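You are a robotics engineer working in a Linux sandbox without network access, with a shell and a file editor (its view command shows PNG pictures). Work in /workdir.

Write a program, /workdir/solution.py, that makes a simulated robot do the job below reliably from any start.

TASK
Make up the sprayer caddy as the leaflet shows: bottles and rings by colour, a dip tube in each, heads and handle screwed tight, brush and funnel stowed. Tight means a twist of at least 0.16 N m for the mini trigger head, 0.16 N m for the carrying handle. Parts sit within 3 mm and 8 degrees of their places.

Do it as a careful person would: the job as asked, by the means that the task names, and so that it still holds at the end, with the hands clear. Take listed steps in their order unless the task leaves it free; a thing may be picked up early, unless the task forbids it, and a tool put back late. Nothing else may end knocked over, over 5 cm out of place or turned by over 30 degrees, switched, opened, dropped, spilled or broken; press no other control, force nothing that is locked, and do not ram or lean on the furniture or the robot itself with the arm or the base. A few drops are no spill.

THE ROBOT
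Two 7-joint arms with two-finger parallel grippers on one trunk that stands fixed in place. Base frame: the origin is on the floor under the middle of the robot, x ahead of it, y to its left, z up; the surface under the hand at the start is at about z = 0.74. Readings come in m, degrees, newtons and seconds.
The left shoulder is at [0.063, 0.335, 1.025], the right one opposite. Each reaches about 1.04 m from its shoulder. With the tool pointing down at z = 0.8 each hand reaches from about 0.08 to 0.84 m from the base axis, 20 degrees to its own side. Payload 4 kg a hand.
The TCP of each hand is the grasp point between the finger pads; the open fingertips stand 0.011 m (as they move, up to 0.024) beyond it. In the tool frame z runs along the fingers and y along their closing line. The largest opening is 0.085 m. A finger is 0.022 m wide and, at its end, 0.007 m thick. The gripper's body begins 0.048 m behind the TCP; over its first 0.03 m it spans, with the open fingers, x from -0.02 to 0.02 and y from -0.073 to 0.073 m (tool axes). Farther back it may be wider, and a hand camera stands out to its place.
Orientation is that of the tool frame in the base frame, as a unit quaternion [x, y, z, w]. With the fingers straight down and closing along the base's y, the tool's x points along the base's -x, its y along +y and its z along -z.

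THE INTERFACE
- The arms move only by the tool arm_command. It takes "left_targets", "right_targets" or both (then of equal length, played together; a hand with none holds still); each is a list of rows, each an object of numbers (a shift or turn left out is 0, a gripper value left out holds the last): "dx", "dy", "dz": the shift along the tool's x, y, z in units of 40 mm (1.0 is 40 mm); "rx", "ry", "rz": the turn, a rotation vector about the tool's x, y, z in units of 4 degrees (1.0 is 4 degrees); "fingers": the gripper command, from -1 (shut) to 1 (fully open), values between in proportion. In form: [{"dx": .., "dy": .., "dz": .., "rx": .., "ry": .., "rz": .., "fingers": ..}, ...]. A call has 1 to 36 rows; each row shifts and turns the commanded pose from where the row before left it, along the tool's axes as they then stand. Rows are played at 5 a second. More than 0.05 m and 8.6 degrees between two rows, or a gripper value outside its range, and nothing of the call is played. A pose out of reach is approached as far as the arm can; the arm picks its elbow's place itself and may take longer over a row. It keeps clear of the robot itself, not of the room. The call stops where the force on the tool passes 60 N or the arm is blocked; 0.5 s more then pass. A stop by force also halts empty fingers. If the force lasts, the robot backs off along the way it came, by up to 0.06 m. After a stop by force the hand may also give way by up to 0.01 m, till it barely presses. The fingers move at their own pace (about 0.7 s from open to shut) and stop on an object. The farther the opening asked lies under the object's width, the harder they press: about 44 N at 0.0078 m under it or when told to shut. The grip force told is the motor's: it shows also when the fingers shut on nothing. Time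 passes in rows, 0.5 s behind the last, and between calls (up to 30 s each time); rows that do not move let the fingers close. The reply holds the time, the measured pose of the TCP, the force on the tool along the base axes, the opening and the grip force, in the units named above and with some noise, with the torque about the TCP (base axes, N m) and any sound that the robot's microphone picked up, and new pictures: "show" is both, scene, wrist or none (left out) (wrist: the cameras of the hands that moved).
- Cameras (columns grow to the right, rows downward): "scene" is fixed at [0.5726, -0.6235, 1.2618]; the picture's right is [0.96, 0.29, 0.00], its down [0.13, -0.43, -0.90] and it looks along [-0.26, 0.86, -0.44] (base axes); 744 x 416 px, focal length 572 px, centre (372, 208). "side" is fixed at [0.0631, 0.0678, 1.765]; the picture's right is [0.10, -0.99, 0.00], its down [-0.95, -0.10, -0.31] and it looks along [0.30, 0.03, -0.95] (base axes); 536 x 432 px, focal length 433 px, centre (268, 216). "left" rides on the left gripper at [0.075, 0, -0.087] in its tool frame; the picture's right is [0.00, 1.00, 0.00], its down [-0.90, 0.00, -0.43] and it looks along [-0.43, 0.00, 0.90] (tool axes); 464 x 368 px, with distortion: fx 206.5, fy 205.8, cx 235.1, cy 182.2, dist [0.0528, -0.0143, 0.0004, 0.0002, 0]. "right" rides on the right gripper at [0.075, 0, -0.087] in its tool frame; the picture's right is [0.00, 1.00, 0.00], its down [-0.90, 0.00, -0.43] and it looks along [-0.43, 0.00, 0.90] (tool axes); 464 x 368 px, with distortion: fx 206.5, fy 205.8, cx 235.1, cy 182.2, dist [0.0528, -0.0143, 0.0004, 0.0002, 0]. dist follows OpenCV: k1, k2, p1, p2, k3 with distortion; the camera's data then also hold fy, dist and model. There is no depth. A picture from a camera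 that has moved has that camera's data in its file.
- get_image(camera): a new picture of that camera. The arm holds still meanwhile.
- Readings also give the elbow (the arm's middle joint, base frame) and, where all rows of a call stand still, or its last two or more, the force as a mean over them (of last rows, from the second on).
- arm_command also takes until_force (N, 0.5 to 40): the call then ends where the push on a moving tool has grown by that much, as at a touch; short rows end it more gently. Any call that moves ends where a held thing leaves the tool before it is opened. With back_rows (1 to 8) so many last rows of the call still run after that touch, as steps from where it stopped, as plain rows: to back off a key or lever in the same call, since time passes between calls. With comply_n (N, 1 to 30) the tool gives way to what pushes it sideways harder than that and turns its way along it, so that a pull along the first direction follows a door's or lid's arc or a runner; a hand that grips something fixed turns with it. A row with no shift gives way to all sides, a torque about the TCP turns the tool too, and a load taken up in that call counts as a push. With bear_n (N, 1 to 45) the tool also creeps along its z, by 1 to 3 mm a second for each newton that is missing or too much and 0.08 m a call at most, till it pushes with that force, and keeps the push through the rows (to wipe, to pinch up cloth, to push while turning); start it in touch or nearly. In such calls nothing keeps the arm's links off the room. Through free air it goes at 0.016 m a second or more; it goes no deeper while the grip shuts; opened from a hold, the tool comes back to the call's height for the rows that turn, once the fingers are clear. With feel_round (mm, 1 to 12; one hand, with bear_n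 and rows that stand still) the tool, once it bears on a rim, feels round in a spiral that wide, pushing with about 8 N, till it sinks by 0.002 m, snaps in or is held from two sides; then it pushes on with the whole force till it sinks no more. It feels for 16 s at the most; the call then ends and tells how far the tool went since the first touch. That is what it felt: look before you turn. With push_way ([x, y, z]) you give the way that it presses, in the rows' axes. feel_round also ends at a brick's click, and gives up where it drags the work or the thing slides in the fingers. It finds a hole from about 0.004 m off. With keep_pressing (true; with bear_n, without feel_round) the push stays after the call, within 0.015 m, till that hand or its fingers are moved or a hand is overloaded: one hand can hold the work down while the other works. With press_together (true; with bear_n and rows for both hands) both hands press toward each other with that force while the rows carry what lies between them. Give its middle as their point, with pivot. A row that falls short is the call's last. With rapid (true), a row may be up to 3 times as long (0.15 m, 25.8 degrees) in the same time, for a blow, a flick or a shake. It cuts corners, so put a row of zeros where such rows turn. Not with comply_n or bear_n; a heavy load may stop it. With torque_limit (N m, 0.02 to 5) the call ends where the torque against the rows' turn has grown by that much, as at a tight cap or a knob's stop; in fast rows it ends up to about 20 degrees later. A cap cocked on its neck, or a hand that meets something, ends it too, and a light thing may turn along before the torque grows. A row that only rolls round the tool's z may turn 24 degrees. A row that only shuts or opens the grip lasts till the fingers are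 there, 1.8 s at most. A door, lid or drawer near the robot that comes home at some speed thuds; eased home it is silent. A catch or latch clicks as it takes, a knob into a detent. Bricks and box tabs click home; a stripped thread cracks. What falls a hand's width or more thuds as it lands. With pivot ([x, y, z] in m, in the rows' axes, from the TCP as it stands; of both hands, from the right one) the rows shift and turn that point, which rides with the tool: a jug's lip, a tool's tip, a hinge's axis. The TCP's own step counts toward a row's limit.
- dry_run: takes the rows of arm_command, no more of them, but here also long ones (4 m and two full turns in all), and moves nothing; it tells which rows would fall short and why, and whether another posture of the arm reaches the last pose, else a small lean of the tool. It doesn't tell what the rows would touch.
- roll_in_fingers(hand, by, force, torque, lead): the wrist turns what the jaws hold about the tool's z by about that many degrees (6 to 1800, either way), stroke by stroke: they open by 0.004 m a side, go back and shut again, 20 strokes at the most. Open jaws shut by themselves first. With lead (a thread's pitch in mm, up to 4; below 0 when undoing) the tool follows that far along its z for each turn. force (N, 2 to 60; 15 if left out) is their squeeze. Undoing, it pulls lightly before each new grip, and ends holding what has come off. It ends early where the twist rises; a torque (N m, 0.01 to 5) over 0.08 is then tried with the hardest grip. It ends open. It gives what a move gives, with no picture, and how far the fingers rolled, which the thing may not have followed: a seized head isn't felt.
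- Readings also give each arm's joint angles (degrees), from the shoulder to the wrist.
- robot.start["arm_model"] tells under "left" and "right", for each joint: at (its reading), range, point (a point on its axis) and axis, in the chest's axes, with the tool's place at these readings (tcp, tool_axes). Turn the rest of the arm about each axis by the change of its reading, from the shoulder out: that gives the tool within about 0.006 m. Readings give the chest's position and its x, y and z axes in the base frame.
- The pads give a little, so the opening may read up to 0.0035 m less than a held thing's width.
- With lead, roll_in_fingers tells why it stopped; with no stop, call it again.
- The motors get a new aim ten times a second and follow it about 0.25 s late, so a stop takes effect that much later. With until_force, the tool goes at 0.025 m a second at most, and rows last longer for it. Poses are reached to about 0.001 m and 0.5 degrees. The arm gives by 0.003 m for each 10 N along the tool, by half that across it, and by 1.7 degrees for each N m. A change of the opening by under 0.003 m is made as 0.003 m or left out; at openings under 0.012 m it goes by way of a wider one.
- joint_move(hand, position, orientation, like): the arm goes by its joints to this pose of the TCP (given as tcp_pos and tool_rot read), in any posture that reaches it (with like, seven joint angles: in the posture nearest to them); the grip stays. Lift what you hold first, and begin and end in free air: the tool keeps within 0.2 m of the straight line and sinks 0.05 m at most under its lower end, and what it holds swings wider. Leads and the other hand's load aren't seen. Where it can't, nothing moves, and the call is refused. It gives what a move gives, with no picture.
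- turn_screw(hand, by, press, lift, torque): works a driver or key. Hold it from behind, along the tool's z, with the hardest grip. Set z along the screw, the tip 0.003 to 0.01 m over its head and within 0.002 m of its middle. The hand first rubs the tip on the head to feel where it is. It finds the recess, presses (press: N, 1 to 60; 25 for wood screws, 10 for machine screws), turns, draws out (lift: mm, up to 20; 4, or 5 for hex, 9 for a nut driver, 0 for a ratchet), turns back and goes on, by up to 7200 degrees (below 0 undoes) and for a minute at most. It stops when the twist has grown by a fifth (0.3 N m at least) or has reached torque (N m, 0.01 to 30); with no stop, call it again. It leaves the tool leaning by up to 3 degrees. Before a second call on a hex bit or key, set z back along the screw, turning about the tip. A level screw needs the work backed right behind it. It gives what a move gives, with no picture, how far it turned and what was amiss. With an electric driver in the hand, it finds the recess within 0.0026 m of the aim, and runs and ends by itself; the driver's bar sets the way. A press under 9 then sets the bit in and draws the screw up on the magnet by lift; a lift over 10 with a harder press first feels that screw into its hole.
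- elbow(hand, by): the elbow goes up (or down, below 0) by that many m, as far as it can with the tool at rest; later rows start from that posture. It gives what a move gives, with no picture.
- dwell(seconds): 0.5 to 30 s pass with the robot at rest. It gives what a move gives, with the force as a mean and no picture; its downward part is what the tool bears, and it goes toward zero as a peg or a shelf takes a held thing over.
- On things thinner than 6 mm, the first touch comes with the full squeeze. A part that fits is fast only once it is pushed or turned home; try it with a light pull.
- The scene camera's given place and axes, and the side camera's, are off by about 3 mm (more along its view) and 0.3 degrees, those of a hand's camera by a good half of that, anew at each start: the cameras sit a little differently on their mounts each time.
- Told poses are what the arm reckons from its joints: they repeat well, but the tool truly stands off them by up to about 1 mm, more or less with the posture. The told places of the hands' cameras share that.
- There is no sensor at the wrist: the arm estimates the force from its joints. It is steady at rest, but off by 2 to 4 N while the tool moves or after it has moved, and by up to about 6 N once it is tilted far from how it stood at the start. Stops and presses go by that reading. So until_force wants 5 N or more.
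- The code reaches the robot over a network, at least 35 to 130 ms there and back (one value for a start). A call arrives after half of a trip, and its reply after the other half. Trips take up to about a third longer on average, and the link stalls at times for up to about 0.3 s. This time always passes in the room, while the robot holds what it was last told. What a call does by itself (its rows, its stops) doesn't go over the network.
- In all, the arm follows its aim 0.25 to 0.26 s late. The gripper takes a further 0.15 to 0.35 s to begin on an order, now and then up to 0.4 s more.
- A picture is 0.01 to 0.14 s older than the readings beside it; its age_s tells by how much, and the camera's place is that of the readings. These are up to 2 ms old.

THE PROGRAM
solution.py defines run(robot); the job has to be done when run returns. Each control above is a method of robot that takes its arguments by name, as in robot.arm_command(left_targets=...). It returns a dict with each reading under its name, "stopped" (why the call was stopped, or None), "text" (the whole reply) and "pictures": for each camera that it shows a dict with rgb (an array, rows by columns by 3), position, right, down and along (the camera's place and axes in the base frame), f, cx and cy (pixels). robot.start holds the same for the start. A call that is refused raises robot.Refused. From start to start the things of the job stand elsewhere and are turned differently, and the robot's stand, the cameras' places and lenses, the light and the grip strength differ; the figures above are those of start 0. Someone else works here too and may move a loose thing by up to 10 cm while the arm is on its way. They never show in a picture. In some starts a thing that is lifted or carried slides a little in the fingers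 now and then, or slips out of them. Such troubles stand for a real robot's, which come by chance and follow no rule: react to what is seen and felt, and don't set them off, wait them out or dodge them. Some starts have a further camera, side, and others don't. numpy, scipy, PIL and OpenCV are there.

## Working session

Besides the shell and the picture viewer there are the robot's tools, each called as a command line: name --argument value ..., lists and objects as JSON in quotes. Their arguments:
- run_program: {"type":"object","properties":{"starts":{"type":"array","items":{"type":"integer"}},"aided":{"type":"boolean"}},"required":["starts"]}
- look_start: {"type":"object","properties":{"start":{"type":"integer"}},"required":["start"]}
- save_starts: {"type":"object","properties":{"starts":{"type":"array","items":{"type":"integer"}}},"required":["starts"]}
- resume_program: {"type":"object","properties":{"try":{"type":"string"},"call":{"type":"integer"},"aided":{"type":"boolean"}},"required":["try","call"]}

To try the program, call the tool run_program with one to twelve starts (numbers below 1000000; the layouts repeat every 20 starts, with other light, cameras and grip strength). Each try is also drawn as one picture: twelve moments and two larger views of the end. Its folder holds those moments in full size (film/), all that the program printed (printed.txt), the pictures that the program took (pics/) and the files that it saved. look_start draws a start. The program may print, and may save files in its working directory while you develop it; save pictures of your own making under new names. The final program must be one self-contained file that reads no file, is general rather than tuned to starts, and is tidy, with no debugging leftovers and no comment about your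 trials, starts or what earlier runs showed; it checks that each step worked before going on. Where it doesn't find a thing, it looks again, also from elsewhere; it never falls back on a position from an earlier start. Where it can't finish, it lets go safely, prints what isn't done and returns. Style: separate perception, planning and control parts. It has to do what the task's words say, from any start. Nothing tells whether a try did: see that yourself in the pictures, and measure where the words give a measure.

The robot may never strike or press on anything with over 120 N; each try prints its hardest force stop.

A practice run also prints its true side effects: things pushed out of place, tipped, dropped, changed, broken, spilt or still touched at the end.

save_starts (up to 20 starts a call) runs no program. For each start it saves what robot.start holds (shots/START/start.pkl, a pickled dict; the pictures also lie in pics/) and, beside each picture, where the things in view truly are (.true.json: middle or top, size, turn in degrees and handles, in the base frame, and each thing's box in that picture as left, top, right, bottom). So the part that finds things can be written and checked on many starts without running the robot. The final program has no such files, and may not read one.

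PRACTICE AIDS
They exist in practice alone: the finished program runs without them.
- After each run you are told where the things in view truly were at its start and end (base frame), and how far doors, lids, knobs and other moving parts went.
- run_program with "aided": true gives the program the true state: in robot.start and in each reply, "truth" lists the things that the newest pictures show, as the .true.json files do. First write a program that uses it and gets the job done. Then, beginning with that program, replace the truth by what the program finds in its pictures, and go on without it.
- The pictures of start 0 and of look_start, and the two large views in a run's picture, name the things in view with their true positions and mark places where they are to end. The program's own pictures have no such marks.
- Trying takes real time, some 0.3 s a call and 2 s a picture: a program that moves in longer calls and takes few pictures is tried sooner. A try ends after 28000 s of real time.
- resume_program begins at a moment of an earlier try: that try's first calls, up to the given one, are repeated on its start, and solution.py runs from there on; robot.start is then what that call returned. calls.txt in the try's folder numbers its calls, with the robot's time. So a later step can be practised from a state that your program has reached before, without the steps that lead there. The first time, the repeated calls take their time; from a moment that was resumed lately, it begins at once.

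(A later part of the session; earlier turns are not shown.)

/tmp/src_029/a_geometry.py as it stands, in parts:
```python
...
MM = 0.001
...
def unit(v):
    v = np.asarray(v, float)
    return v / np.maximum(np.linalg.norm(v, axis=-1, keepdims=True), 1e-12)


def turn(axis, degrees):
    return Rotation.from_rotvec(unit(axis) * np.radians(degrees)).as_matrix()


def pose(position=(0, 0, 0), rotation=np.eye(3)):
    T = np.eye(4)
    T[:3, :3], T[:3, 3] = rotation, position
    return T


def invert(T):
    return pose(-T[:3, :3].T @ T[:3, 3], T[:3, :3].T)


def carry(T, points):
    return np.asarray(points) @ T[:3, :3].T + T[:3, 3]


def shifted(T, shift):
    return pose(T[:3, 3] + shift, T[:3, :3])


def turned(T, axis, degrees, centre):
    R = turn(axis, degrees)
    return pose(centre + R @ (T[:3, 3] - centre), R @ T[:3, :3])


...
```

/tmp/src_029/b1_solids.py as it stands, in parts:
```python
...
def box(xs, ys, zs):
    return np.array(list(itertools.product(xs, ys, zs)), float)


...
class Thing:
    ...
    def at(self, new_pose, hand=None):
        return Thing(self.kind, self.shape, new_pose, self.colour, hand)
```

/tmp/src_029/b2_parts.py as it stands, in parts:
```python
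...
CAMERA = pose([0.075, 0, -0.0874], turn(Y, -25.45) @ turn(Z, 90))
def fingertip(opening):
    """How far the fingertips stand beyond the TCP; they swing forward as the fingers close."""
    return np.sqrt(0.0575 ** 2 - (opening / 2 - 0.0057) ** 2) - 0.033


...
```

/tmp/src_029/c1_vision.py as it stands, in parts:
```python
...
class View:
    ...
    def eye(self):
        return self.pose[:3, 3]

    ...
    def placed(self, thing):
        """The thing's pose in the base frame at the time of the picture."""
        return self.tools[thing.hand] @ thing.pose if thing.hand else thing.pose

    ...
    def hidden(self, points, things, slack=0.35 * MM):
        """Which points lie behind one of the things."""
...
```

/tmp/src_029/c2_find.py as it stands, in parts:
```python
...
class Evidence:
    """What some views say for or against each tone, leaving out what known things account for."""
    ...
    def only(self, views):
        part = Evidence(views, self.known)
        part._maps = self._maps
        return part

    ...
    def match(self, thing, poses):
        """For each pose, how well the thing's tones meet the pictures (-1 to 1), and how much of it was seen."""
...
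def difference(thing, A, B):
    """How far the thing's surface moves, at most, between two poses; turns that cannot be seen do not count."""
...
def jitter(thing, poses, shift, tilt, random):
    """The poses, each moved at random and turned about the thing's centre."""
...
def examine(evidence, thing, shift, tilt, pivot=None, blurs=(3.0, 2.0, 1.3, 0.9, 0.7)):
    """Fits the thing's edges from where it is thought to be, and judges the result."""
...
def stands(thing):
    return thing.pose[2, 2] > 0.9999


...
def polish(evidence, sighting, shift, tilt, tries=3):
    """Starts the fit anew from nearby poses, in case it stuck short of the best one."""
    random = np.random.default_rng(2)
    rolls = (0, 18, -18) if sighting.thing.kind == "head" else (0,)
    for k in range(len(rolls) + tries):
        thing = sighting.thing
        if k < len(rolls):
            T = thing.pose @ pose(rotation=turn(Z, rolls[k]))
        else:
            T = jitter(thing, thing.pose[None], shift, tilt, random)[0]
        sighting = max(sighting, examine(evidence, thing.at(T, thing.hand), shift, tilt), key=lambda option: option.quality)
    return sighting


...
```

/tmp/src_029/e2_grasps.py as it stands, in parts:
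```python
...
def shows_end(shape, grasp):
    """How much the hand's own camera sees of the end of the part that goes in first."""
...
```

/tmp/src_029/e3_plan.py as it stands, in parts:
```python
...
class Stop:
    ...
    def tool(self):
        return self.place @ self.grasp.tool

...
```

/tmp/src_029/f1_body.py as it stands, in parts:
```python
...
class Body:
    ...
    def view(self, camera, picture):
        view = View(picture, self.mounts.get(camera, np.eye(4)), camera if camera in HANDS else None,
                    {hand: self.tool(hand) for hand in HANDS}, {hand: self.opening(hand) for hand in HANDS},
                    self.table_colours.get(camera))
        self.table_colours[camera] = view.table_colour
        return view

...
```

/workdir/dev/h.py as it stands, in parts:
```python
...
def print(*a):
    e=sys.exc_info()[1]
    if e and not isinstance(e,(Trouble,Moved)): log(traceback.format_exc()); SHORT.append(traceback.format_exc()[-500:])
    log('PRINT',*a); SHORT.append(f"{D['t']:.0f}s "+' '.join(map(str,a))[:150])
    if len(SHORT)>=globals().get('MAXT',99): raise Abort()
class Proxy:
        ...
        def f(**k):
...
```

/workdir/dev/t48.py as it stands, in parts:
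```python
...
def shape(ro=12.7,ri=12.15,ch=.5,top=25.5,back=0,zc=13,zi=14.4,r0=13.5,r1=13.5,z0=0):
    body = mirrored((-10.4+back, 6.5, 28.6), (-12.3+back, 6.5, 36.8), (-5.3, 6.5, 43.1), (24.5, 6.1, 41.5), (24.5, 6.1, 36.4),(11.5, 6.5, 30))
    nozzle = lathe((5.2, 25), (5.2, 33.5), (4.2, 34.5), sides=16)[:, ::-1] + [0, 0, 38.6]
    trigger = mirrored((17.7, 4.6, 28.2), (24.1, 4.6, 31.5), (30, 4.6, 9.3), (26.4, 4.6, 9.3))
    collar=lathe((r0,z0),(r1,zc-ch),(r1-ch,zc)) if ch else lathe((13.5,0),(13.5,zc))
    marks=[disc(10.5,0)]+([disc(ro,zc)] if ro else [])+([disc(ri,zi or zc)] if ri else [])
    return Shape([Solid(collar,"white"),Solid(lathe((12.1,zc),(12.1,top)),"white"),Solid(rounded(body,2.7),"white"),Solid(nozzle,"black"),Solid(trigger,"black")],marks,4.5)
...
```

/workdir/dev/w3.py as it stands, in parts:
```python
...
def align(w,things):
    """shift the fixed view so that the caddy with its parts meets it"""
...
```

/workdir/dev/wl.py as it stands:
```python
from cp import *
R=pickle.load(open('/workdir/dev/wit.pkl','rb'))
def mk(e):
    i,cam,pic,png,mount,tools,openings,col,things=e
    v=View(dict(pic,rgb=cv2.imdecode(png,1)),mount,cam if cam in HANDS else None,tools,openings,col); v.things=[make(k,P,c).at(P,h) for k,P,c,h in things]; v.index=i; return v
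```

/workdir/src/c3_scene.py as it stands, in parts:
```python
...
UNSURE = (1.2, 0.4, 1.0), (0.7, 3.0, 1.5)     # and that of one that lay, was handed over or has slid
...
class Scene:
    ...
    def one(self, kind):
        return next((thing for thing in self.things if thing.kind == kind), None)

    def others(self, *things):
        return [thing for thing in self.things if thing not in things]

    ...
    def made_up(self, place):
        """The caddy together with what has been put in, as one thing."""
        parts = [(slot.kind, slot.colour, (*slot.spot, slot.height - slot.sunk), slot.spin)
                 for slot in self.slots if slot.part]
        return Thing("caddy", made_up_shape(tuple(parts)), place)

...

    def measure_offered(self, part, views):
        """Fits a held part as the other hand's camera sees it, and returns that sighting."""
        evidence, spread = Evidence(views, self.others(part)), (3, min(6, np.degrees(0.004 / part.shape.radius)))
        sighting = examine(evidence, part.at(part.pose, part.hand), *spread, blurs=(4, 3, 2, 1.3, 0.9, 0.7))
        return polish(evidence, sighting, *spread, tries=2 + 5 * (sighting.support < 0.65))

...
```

View /workdir/v/m.png

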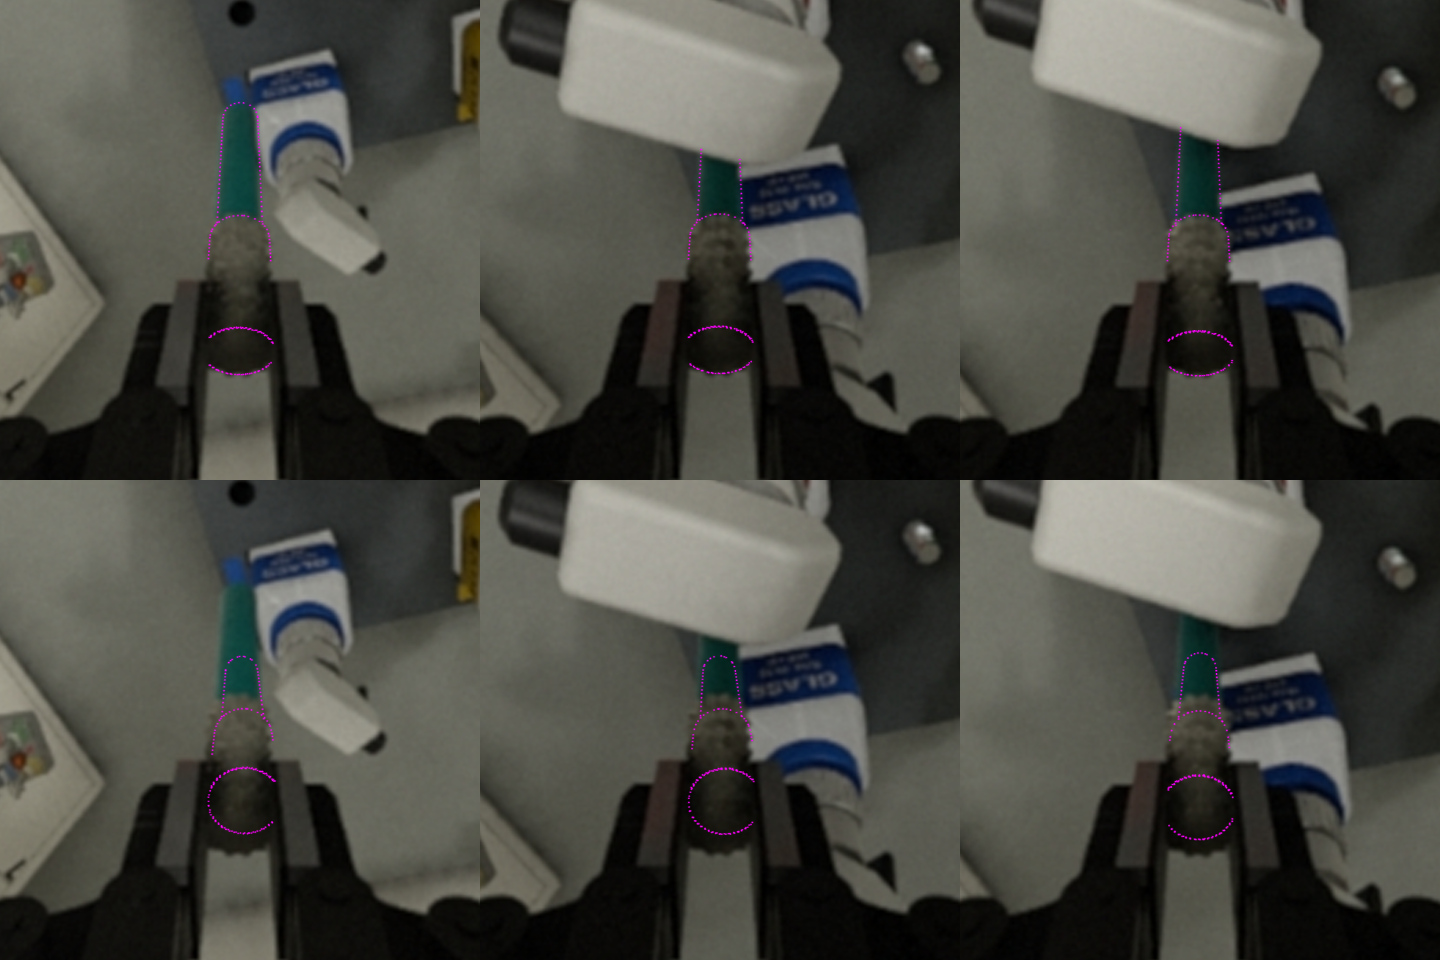

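```bash
cd /workdir && awk '/FIT brush/{c++} c==1' runs/030_start37/log.txt | sed -n '68,112p' | cut -c1-200 | grep -v "\. off"; cat src/e1_space.py | sed -n 95,205p
```

```text
1705s c1010 u111    . arm_c r 20 {'until_force': 7.0} [0.6625 0.1034 0.88  ] F [0.2, -0.8, -0.1] Mz 0.04 w 0.0148 24.3 q [  34   74    8    8  -12   94 -142] stopped in row 4 (right hand): the force o
1706s c1011 u111    . arm_c r 1  [0.6625 0.1034 0.88  ] F [0.4, -1.0, -0.8] Mz 0.02 w 0.0344 0.1 q [  34   74    8    8  -12   94 -142]
1709s c1012 u111    . arm_c r 5 {'until_force': 12.0} [0.6591 0.0991 0.9152] F [-1.6, -0.8, -3.2] Mz -0.12 w 0.0344 0.0 q [  34   73   16    2  -19  100 -143] right hand out of reach, approached as fa
1717s c1013 u111    . joint r 0  [ 0.5603 -0.3447  1.4197] F [-1.4, 0.4, -2.9] Mz -0.06 w 0.0344 0.0 q [ 1  0  4 57 -2 73  3]
1718s c1014 u111    . arm_c l 1  [0.5608 0.3455 1.42  ] F [0.1, -0.5, 2.0] Mz -0.28 w 0.0851 0.1 q [ 3  0  7 57 -3 73  3]
1721s c1015 u111    . arm_c l 13  [0.5512 0.0358 0.9502] F [1.3, 0.5, 2.0] Mz 0.09 w 0.0851 0.1 q [ 27  40  -8  66   6  74 -34]
1722s c1016 u111    . arm_c l 2  [0.5514 0.0362 0.9499] F [1.4, 0.7, 1.7] Mz 0.13 w 0.0851 0.0 q [ 27  40  -8  66   6  74 -34]
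1724s c1018 u111    . arm_c l 3  [0.6507 0.0974 0.9498] F [0.8, 1.0, 1.4] Mz 0.24 w 0.0851 0.1 q [ 19  50  -7  47   5  83 -24]
1725s c1019 u111    . arm_c l 2  [0.6502 0.0968 0.9504] F [0.8, 1.0, 1.3] Mz 0.2 w 0.0851 0.2 q [ 19  50  -7  47   5  83 -24]
1726s c1021 u111    . arm_c l 3  [0.5494 0.1566 0.95  ] F [1.4, 1.4, 0.1] Mz -0.12 w 0.0851 0.2 q [ 15  33  -8  80   4  67 -23]
1727s c1022 u111    . arm_c l 2  [0.5499 0.1571 0.9503] F [1.7, 0.8, -0.4] Mz -0.12 w 0.0851 0.0 q [ 15  33  -8  79   4  68 -23]
1727s c1023 u111 search brush m0.04 s0.80 True [0.7324 0.0825 0.745 ] tilt 93  ov186
1727s c1023 u111 HUNT brush None 0
1727s c1023 u113 TAKE brush left tilt 23 w12 at [0.739  0.0633 0.7685] cost 0.47 open 0.026 rise 0.016 0.0015
1732s c1024 u113    . arm_c l 1  [0.5499 0.1571 0.9504] F [1.7, 0.7, -0.4] Mz -0.13 w 0.026 0.1 q [ 15  33  -8  79   4  68 -23]
1737s c1025 u114    . joint l 0  [0.727  0.0958 0.9366] F [0.0, 0.0, 0.0] Mz -0.18 w 0.026 0.0 q [ 10  52  -1  50 -20  68  66]
1739s c1026 u114    . arm_c l 1  [0.7279 0.0958 0.8971] F [-0.2, 0.7, 1.3] Mz -0.05 w 0.026 0.0 q [ 10  54  -2  53 -21  63  68]
1740s c1027 u114    . arm_c l 2  [0.7279 0.096  0.8963] F [0.1, 0.5, 1.6] Mz -0.06 w 0.026 0.0 q [ 10  54  -2  53 -21  63  68]
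1740s c1028 u114  recheck caddy True m-0.12 s0.80 d[-1.4  0.1  0. ] r[ 0.  -0.   0.2]  v184 
1740s c1028 u114  recheck brush True m0.04 s0.76 d[0. 0. 0.] r[0. 0. 0.]  v184 ov187
1745s c1029 u114    . arm_c l 9 {'until_force': 12.0} [0.7336 0.0801 0.8096] F [-1.6, -0.1, 0.5] Mz 0.08 w 0.026 0.0 q [ 11  61  -2  55 -22  54  71]
1746s c1030 u114    . arm_c l 2  [0.7337 0.08   0.81  ] F [-1.6, -0.1, 0.5] Mz 0.06 w 0.026 0.1 q [ 11  61  -2  55 -22  54  71]
1746s c1031 u114  recheck brush True m0.14 s0.79 d[-0.9 -0.  -5.5] r[3.  1.2 0.7]  v185 ov188
1746s c1031 u114 PRINT Not where it was: brush.
1746s c1031 u121 TAKE brush left tilt 20 w12 at [0.7382 0.0623 0.7647] cost 0.82 open 0.026 rise 0.016 -0.001
1755s c1032 u121    . arm_c l 1  [0.7336 0.08   0.8099] F [-1.6, -0.1, 0.5] Mz 0.08 w 0.026 0.0 q [ 11  61  -2  55 -22  54  71]
1756s c1033 u121    . arm_c l 3  [0.7234 0.1005 0.8957] F [-1.6, -0.9, 1.2] Mz 0.13 w 0.026 0.0 q [ 11  54   0  52 -19  65  66]
1757s c1034 u121    . arm_c l 2  [0.7235 0.1004 0.8962] F [-1.5, -0.2, 1.1] Mz 0.15 w 0.026 0.1 q [ 11  54   0  52 -19  65  66]
1757s c1035 u122  recheck caddy True m-0.21 s0.79 d[0.  0.1 0. ] r[-0.  0.  0.]  v186 
1757s c1035 u122  recheck brush True m0.04 s0.84 d[0. 0. 0.] r[0. 0. 0.]  v186 ov189
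1762s c1036 u122    . arm_c l 10 {'until_force': 12.0} [0.7332 0.0765 0.8067] F [-1.5, 2.0, 0.5] Mz 0.19 w 0.026 0.0 q [ 14  62   1  52 -21  57  67]
1763s c1037 u122    . arm_c l 2  [0.7334 0.0764 0.8069] F [-1.5, 1.9, 0.5] Mz 0.21 w 0.026 0.1 q [ 14  62   1  52 -21  57  67]
1763s c1038 u122  recheck caddy True m-0.16 s0.77 d[0.  0.1 0. ] r[-0.   0.  -0.2]  v187 
1763s c1038 u122  recheck brush True m0.13 s0.74 d[-0.3  0.4  0.5] r[-0.5  0.4  0. ]  v187 ov190
1764s c1039 u122    . arm_c l 1 {'until_force': 12.0} [0.7338 0.0774 0.8069] F [-1.1, 1.8, 0.4] Mz 0.15 w 0.026 0.0 q [ 14  62   1  52 -21  57  67]
1766s c1040 u122    . arm_c l 9 {'until_force': 7.0} [0.7386 0.0624 0.7664] F [-0.9, 0.6, 2.2] Mz 0.23 w 0.026 0.7 q [ 14  66   0  50 -22  54  67]
1768s c1041 u122    . arm_c l 1  [0.7396 0.0627 0.7668] F [0.0, 0.2, 3.2] Mz 0.08 w 0.012 23.2 q [ 14  66   0  50 -22  55  67]
1770s c1042 u122    . arm_c l 5 {'until_force': 12.0} [0.7379 0.0634 0.7995] F [-0.5, -1.6, -0.5] Mz 0.04 w 0.012 23.2 q [ 14  64   0  48 -21  59  66]
1771s c1043 u122    . arm_c l 2  [0.7378 0.0633 0.7991] F [-0.5, -1.5, -0.3] Mz 0.03 w 0.012 24.0 q [ 14  64   0  48 -21  59  66]
        room = self.room(whole_hand(opening), T)
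        return min(room, self.room(load.shape, T @ load.pose)) if load else room


@dataclass
class Leg:
    """A stretch of a route: tool poses to be passed in rows or, with joints, one move by the joints."""
    poses: list
    joints: np.ndarray = None


class Router:
    """Finds a way for a hand, with what it holds, from where it is to a goal."""

    MARGIN = 0.015

    def __init__(self, space, start, goal):
        self.space, self.arm, self.start, self.goal = space, space.arm, start, goal
        self.keep_over_table = start.load is not None       # so that a load that slips does not fall to the floor
        self.relaxed = self.arm.solve(goal)[0][0]
        self.ends = [(T, self._room(T)) for T in (start.tool, goal)]
        self.least_elbow_room = min(0.012, space.elbow_room([start.joints, self.relaxed]).min() - 2 * MM)
        self.least_margin = min(0, self.arm.margin(start.joints) - 1)

    def _room(self, T):
        return self.space.carrying(T, self.start.opening, self.start.load)

    def _clear(self, poses, postures):
        if (postures is None or self.arm.margin(postures).min() < self.least_margin
                or self.space.elbow_room(postures).min() < self.least_elbow_room):
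            return False
        for T in poses[::2] + poses[1::2]:
            needed = min([self.MARGIN] + [0.7 * room - 1.5 * MM + 0.15 * sideways(T, end) for end, room in self.ends])
            if self._room(T) < needed:
                return False
        return True

    def _over_table(self, poses):
        if not self.keep_over_table:
            return True
        xs = [carry(T, self.start.load.centre)[0] for T in poses]
        return min(xs) > min(self.space.bench.bears_from + 0.07, xs[0], xs[-1]) - 0.015

    def _by_rows(self, q, A, B):
        poses = line(A, B, 0.015, 6)
        postures = self.arm.follow(q, poses)
        return (Leg(line(A, B)), postures[-1]) if self._clear(poses, postures) else None

    def _by_joints(self, q, A, B):
        (end,), (margin,) = self.arm.solve(B)
        postures = np.linspace(q, end, 3 + int(max(np.abs(end - q).max() / 5, gap(A, B) / 0.02)))[1:]
        poses = list(self.arm.forward(postures)[0])
        sinks = min(T[2, 3] for T in poses) < min(A[2, 3], B[2, 3]) - 0.04
        if margin < 0 or sinks or not self._over_table([A, *poses]) or not self._clear(poses, postures):
            return None
        return Leg(poses[:-1] + [B], end), end

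    def _through(self, waypoints):
        """Straight up, across and straight down; the crossing goes by the joints where rows would twist the arm."""
        legs, q, stops = [], self.start.joints, [self.start.tool, *waypoints, self.goal]
        for k, (A, B) in enumerate(zip(stops, stops[1:])):
            crossing = 0 < k < len(stops) - 2
            if gap(A, B) < 1e-6 and turn_between(A, B) < 1e-3 and not crossing:
                continue
            found = self._by_rows(q, A, B)
            if crossing and (found is None or np.abs(found[1] - self.arm.solve(B)[0][0]).max() > 22):
                for_now = found if k < len(stops) - 3 else None       # a later crossing can still untwist the arm
                found = min(self._room(A), self._room(B)) >= self.MARGIN and self._by_joints(q, A, B) or for_now
            if found is None:
                return None
            legs.append(found[0])
            q = found[1]
        return legs

    def _can_be_at(self, T, from_start):
        if self.space.bounds(whole_hand(self.start.opening), T) < self.MARGIN:
            return False
        if not from_start:
            return self.arm.solve(T)[1][0] > 2
        postures = self.arm.follow(self.start.joints, line(self.start.tool, T))
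        return postures is not None and self.arm.margin(postures[-1]) > min(2, self.arm.margin(self.start.joints) - 1)

    def _raised(self, height):
        """Start and goal, lifted until hand and load are above the height, and drawn in if that is out of reach."""
        ends = []
        for T in self.start.tool, self.goal:
            rise = max(0.0, height - self.start.lowest(T))
            inward = unit(([0.42, self.arm.shoulder[1] / 2, 0] - T[:3, 3]) * [1, 1, 0])
            options = [shifted(T, rise * Z + pull * inward) for pull in (0, 0.03, 0.06, 0.1, 0.15)]
            ends.append(next((option for option in options if self._can_be_at(option, not ends)), options[0]))
        return ends

    def find(self):
        """The legs of a route, or None."""
        for height in (0.0, 0.87, 0.91, 0.95, 1.0):
            legs = self._through(self._raised(height) if height else [self.start.tool, self.goal])
            if legs:
                return legs
        random = np.random.default_rng(0)
        for _ in range(24):
            ends = self._raised(random.uniform(0.88, 1.02))
            share = random.uniform(0, 1)
            halfway = self.arm.forward((1 - share) * self.start.joints + share * self.relaxed)[0][0]
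            place = [0.42, self.arm.shoulder[1] / 2, 1.08] + random.uniform(-1, 1, 3) * [0.08, 0.12, 0.06]
            legs = self._through([ends[0], pose(place, halfway[:3, :3]), ends[1]])
            if legs:
                return legs
        if self.keep_over_table:
            self.keep_over_table = False
            return self.find()
        return None
```

```bash
cd /workdir && cp -r src /tmp/src_030 && python3 - <<'EOF'
import re
def sub(f,a,b):
    s=open(f).read(); assert s.count(a)==1,(f,a,s.count(a)); open(f,'w').write(s.replace(a,b))
sub('src/c2_find.py','''    """Starts the fit anew from nearby poses, in case it stuck short of the best one."""
    random = np.random.default_rng(2)
    rolls = (0, 18, -18) if sighting.thing.kind == "head" else (0,)
    for k in range(len(rolls) + tries):
        thing = sighting.thing
        if k < len(rolls):
            T = thing.pose @ pose(rotation=turn(Z, rolls[k]))
        else:
            T = jitter(thing, thing.pose[None], shift, tilt, random)[0]
''','''    """Starts the fit anew from nearby and look-alike poses, in case it stuck short of the best one."""
    random, thing = np.random.default_rng(2), sighting.thing
    changes = [np.eye(4)]
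    if thing.kind == "head":
        changes += [pose(rotation=turn(Z, roll)) for roll in (18, -18)]
    elif thing.kind == "handle" and not thing.hand and not stands(thing):
        changes.append(turned(np.eye(4), Y, 180, thing.shape.centre))
    for k in range(len(changes) + tries):
        thing = sighting.thing
        T = thing.pose @ changes[k] if k < len(changes) else jitter(thing, thing.pose[None], shift, tilt, random)[0]
''')
sub('src/c3_scene.py','''    def measure_offered(self''','''    def shows_end(self, part, view):
        """Whether the other things leave the view of a held part's leading end free."""
        ring = box((-4 * MM, 4 * MM), (-4 * MM, 4 * MM), [0])
        return not view.hidden(carry(view.placed(part), ring), self.others(part)).any()

    def register(self, view):
        """Corrects a fixed camera's view so that it shows the caddy where the hands have found it; False if it does not show it."""
        caddy = self.one("caddy")
        whole, evidence = self.made_up(caddy.pose), Evidence([view], self.others(caddy, *self.seated))
        steps = np.arange(-24, 25, 3) * MM
        starts = np.array([shifted(caddy.pose, offset) for offset in box(steps, steps, [0]) @ view.pose[:3, :3].T])
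        sighting = examine(evidence, whole.at(starts[np.argmax(evidence.match(whole, starts)[0])]), 4, 0.3, blurs=FINE)
        view.pose = caddy.pose @ invert(sighting.thing.pose) @ view.pose
        return sighting.support > 0.55

    def cross_check(self, part, own, across, hold):
        """Fits a held part once more, with a view from across the table: its own hand's camera is a poor judge of depth."""
        evidence, pinch = Evidence([own, across], self.others(part)), pinch_point(own.openings[part.hand])
        along_sight = unit(pinch - CAMERA[:3, 3])
        starts = [shifted(turned(part.pose, Y, angle, pinch), depth * MM * along_sight)
                  for angle in (0, -8, 8) for depth in (0, -5, 5)]
        fits = [examine(evidence, part.at(T, part.hand), (4, 0.5, 4), (0.7, 5, 1), pinch).thing for T in starts]
        scores = np.array([[bears_out(view, fit, evidence.known) for view in evidence.views] for fit in [part, *fits]])
        best = np.argmax(scores[1:].sum(axis=1) + 0.04 * (np.arange(len(fits)) == 0))
        if scores[1 + best, 1] > 0.5:
            if difference(part, part.pose, fits[best].pose) > 2 * MM:
                hold.pose, hold.spread = fits[best].pose, UNSURE
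            part.pose = fits[best].pose
        return scores, best

    def measure_offered(self''')
EOF
sed -n 274,290p src/c1_vision.py; grep -n "def turned" -A4 src/a_geometry.py; grep -n "centre" src/b1_solids.py
```

```text
            change = np.linalg.solve(weighted @ J + np.diag(prior), weighted @ target - prior * moved)
        moved += change
        for k, thing in enumerate(things):
            thing.pose = nudge(thing.pose, change[6 * k:6 * k + 6], pivots[k])
            pivots[k] = pivots[k] + change[6 * k:6 * k + 3]
    for unknown in unknowns:
        met = [ramp(weights, 0.03, 0.3) * np.exp(-0.5 * ((places - (J @ change)[:, None]) / 0.8) ** 2)
               for owner, J, places, weights in blocks if owner is unknown]
        unknown.seen = sum(len(rows) for rows in met)
        unknown.support = sum(rows.max(axis=1).sum() for rows in met) / max(unknown.seen, 1)


51:def turned(T, axis, degrees, centre):
52-    R = turn(axis, degrees)
53-    return pose(centre + R @ (T[:3, 3] - centre), R @ T[:3, :3])
54-
55-
29:    """The solid that a ball sweeps while its centre stays within the points."""
82:        self.centre = (self.low + self.high) / 2
83:        self.radius = np.linalg.norm(self.corners - self.centre, axis=1).max()
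166:    def centre(self):
167:        return carry(self.pose, self.shape.centre)
```

```bash
cd /workdir && cat > dev/w6.py <<'EOF'
from wl import *
from w3 import align
def sup(ev,v,t): s=examine(ev.only([v]),t.at(t.pose,t.hand),.01,.01,blurs=(.9,)); return s.support,s.edges
for r in R:
    w=mk(r['raw'][r['wit']]); h=mk(r['raw'][r['loads'][-1]]); things=w.things; part=next(t for t in things if t.hand)
    s,sh=align(w,things)
    others=[t for t in things if t is not part]; ev=Evidence([h,w],others); pinch=(fingertip(h.openings[part.hand])-5*MM)*Z
    ray=unit(pinch-CAMERA[:3,3]); tool=w.tools[part.hand]
    starts=[shifted(turned(part.pose,Y,a,pinch),d*MM*ray) for a in (0,-8,8) for d in (0,-5,5)]
    fits=[examine(ev,part.at(T,part.hand),(4,.5,4),(.7,5,1),pinch).thing for T in starts]
    sc=np.array([[sup(ev,v,f)[0] for v in (h,w)] for f in [part]+fits]); b=np.argmax(sc[1:].sum(1))
    d=lambda f:(((tool@f.pose)[:3,3]-(tool@part.pose)[:3,3])*1000).round(1)
    z0=r['zs'][-1][2]*1000-(r['d'][2] if r['ok'] else r['d'][2]-2); taps=[z[2]*1000-z0-(0 if r['ok'] else 19) for z in r['zs']]
    print(r['run'][9:],r['t'],part.kind[:3],f'al{s.support:.2f}',sc[0].round(2),'n',sup(ev,w,part)[1],'| 0:',sc[1].round(2),d(fits[0]),*([f'| {b}:',sc[1+b].round(2),d(fits[b])] if np.abs(d(fits[b])-d(fits[0])).max()>.5 else []),'|',r['ok'],len(taps),f'{taps[0]:.1f}..{taps[-1]:.1f}',r['d'][:2])
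EOF
time python3 dev/w6.py
```

```text
23 671s hea al0.71 [0.82 0.72] n 101 | 0: [0.82 0.72] [-0.1  0.1  0. ] | True 4 5.8..0.8 [-1.3, 0.3]
23 810s hea al0.69 [0.75 0.78] n 85 | 0: [0.74 0.77] [ 0.1 -0.3 -0.5] | True 4 5.8..0.7 [-0.7, 0.5]
23 952s hea al0.70 [0.78 0.78] n 100 | 0: [0.78 0.77] [-0.1  0.   0.1] | True 1 1.1..1.1 [0.1, 0.5]
23 1108s hea al0.73 [0.68 0.81] n 91 | 0: [0.69 0.82] [-0.1  0.3  0.4] | True 1 0.1..0.1 [0.4, -0.0]
23 1275s han al0.73 [0.77 0.53] n 104 | 0: [0.74 0.76] [ 0.5 -0.8 -1.4] | True 1 1.6..1.6 [-1.0, 0.7]
26 624s hea al0.67 [0.78 0.7 ] n 95 | 0: [0.77 0.77] [-0.2 -0.3 -0.4] | True 1 1.4..1.4 [0.3, -0.0]
26 788s hea al0.74 [0.68 0.72] n 78 | 0: [0.63 0.77] [-0.1 -0.6 -0.9] | True 1 0.8..0.8 [-0.1, -0.7]
26 910s hea al0.70 [0.73 0.76] n 107 | 0: [0.73 0.79] [-0.1 -0.1 -0.2] | True 1 0.8..0.8 [0.6, -0.1]
26 1062s hea al0.72 [0.72 0.83] n 76 | 0: [0.72 0.85] [-0.1  0.3 -0.1] | True 1 1.0..1.0 [0.6, -0.3]
26 1216s han al0.73 [0.72 0.79] n 117 | 0: [0.72 0.8 ] [-0.2  0.1  0.1] | True 1 0.0..0.0 [0.2, 1.1]
30 696s hea al0.70 [0.75 0.66] n 95 | 0: [0.76 0.75] [ 0.8 -0.1 -0.9] | True 2 6.7..1.6 [-0.6, 0.2]
30 876s hea al0.72 [0.61 0.5 ] n 93 | 0: [0.64 0.78] [ 3.2 -4.1  1.4] | False 13 9.3..9.5 [1.5, 0.6]
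30 942s hea al0.72 [0.58 0.59] n 93 | 0: [0.62 0.81] [ 0.6 -4.9  1.4] | False 13 7.8..8.1 [1.9, -1.2]
30 1046s hea al0.71 [0.57 0.73] n 93 | 0: [0.59 0.77] [-0.3  0.4  0.3] | True 4 6.2..0.2 [-1.0, -0.1]
30 1269s hea al0.74 [0.75 0.7 ] n 87 | 0: [0.77 0.73] [ 0.8 -0.4 -0.7] | True 2 6.7..1.3 [-1.0, 0.3]
30 1495s hea al0.73 [0.61 0.79] n 75 | 0: [0.62 0.79] [0. 0. 0.] | True 1 0.5..0.5 [-0.4, 0.0]
30 1658s han al0.67 [0.7  0.62] n 84 | 0: [0.7  0.73] [-0.2 -0.4 -1.1] | True 1 1.2..1.2 [0.0, 0.4]
31 631s hea al0.72 [0.86 0.74] n 84 | 0: [0.85 0.75] [-0.  -0.2 -0.3] | True 1 1.6..1.6 [-0.8, 0.0]
31 781s hea al0.74 [0.79 0.8 ] n 73 | 0: [0.78 0.81] [ 0.1 -0.1 -0.4] | True 1 0.8..0.8 [-0.0, 0.0]
31 950s hea al0.74 [0.78 0.76] n 73 | 0: [0.77 0.78] [-0.  -0.2 -0.4] | True 1 1.1..1.1 [-0.6, -0.3]
31 1061s hea al0.72 [0.69 0.85] n 101 | 0: [0.69 0.87] [ 0.3 -0.1  0.1] | True 6 5.1..0.3 [-0.3, 0.8]
31 1239s han al0.76 [0.66 0.61] n 106 | 0: [0.67 0.74] [ 0.4 -1.2 -1.6] | True 2 12.9..0.8 [-0.9, 1.7]
32 663s hea al0.76 [0.8  0.61] n 86 | 0: [0.78 0.63] [-0.2 -0.2 -0.3] | True 1 1.4..1.4 [0.2, -0.3]
32 842s hea al0.75 [0.75 0.79] n 73 | 0: [0.77 0.8 ] [-0.1  0.2  0.5] | True 2 4.7..4.4 [0.1, 0.5]
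32 1100s hea al0.73 [0.81 0.71] n 109 | 0: [0.81 0.77] [ 0.2 -0.  -1.1] | True 3 7.3..2.1 [0.4, -0.8]
32 1331s hea al0.76 [0.56 0.6 ] n 86 | 0: [0.69 0.83] [ 4.6 -6.2  3. ] | False 13 20.5..20.5 [1.5, -0.2]
32 1406s hea al0.77 [0.68 0.56] n 100 | 0: [0.66 0.74] [ 3.2 -0.2  1.5] | False 13 8.2..8.3 [1.0, 1.4]
32 1520s hea al0.75 [0.69 0.74] n 98 | 0: [0.72 0.78] [0.4 0.3 0.9] | True 13 5.1..0.2 [-0.7, -1.6]
32 1725s han al0.75 [0.69 0.67] n 121 | 0: [0.71 0.77] [-0.1 -0.9 -2.8] | True 1 3.3..3.3 [-0.6, 1.9]
33 635s hea al0.74 [0.76 0.7 ] n 50 | 0: [0.78 0.84] [0.1 0.6 2.8] | True 1 2.6..2.6 [0.5, 0.2]
33 760s hea al0.73 [0.68 0.78] n 79 | 0: [0.64 0.78] [ 0.  -0.1 -0.5] | False 13 6.6..8.7 [1.1, 1.1]
33 820s hea al0.71 [0.71 0.72] n 75 | 0: [0.72 0.72] [-0.1 -0.1 -0.3] | True 13 5.5..0.9 [2.1, 0.5]
33 1084s hea al0.73 [0.7  0.74] n 71 | 0: [0.67 0.82] [-0.5  0.   0.9] | True 1 4.4..4.4 [0.6, 0.7]
33 1294s hea al0.74 [0.86 0.82] n 61 | 0: [0.86 0.85] [-0.1  0.  -0.2] | True 3 6.6..1.4 [-0.1, -1.0]
33 1453s han al0.75 [0.69 0.76] n 84 | 0: [0.69 0.78] [ 0.1 -0.5 -0.6] | True 1 0.8..0.8 [0.5, -0.1]
34 688s hea al0.75 [0.81 0.82] n 75 | 0: [0.8  0.84] [-0.4  0.   0.3] | True 1 1.0..1.0 [0.9, 0.4]
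34 847s hea al0.77 [0.71 0.6 ] n 66 | 0: [0.74 0.78] [ 2.1 -4.2 -2.5] | False 13 11.7..11.6 [1.2, 0.0]
34 913s hea al0.77 [0.68 0.79] n 55 | 0: [0.64 0.77] [-0.2 -0.2 -0.7] | False 13 6.5..8.2 [1.8, -1.7]
34 1014s hea al0.75 [0.74 0.51] n 71 | 0: [0.72 0.77] [-3.4  0.8 -1.8] | False 13 10.7..10.7 [-1.9, -1.6]
34 1083s hea al0.76 [0.7  0.71] n 76 | 0: [0.7 0.8] [-0.7  0.7 -1.2] | False 13 8.3..10.0 [-2.4, -1.2]
34 1198s hea al0.76 [0.66 0.43] n 57 | 0: [0.77 0.81] [ 3.3 -7.  -1.2] | False 13 23.6..12.1 [0.5, -1.3]
34 1265s hea al0.76 [0.78 0.83] n 49 | 0: [0.74 0.83] [ 0.  -0.2 -0.3] | False 13 8.3..8.4 [0.7, -1.6]
34 1365s hea al0.78 [0.7  0.85] n 51 | 0: [0.71 0.85] [0.2 0.2 0.5] | True 10 6.2..-0.4 [0.0, 1.2]
34 1569s hea al0.78 [0.78 0.8 ] n 73 | 0: [0.76 0.79] [ 0.1  0.1 -0.2] | True 1 0.8..0.8 [0.4, 0.3]
34 1744s hea al0.79 [0.74 0.86] n 48 | 0: [0.75 0.83] [ 0.1 -0.  -0.3] | True 1 0.5..0.5 [0.0, 0.0]
34 1913s han al0.77 [0.69 0.75] n 68 | 0: [0.71 0.85] [ 0.1 -0.5 -1.2] | True 1 0.6..0.6 [-0.3, 1.5]
35 666s hea al0.64 [0.68 0.58] n 94 | 0: [0.66 0.67] [-0.4 -0.3 -0.1] | True 1 0.7..0.7 [0.3, -0.6]
35 828s hea al0.66 [0.69 0.68] n 74 | 0: [0.71 0.74] [-0.2  0.6  1. ] | True 2 4.4..4.2 [0.0, 0.9]
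35 1003s hea al0.68 [0.76 0.72] n 98 | 0: [0.75 0.74] [ 0.2 -0.1 -0.3] | True 4 6.5..0.3 [-0.6, -0.5]
35 1154s hea al0.70 [0.65 0.76] n 69 | 0: [0.67 0.76] [-0.1  0.3  0.5] | True 1 4.2..4.2 [0.3, -0.7]
35 1346s han al0.70 [0.71 0.7 ] n 121 | 0: [0.71 0.75] [ 0.3 -0.5 -1. ] | True 1 0.4..0.4 [-0.4, 0.7]
36 618s hea al0.73 [0.7  0.75] n 96 | 0: [0.71 0.76] [-0.1  0.1  0.1] | True 2 6.1..1.0 [-0.9, 0.3]
36 776s hea al0.76 [0.7  0.78] n 86 | 0: [0.7  0.83] [ 0.5 -0.4 -0.8] | True 2 8.6..2.0 [-0.6, 0.9]
36 951s hea al0.74 [0.82 0.78] n 96 | 0: [0.81 0.78] [-0.  -0.3 -0.3] | True 3 6.6..1.3 [0.4, -1.3]
36 1106s hea al0.75 [0.66 0.82] n 86 | 0: [0.68 0.83] [0.3 0.2 0.1] | True 3 7.2..0.4 [0.1, -0.8]
36 1317s han al0.76 [0.74 0.5 ] n 68 | 0: [0.75 0.85] [ 0.4 -0.6 -1.4] | True 1 1.0..1.0 [-1.5, -0.1]
37 681s hea al0.70 [0.79 0.7 ] n 97 | 0: [0.81 0.72] [-0.8  0.   0.5] | True 1 1.3..1.3 [0.3, 0.0]
37 833s hea al0.71 [0.75 0.65] n 84 | 0: [0.75 0.68] [-0.2  0.4  0.8] | True 1 -0.5..-0.5 [0.2, -0.6]
37 967s hea al0.75 [0.72 0.74] n 104 | 0: [0.72 0.73] [0.  0.  0.1] | True 3 4.9..-0.2 [-0.9, -0.1]
37 1144s hea al0.74 [0.68 0.77] n 83 | 0: [0.69 0.78] [0.1 0.3 0.1] | True 1 0.2..0.2 [0.2, -0.1]
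real	1m44.508s
user	1m42.849s
sys	0m1.322s
```

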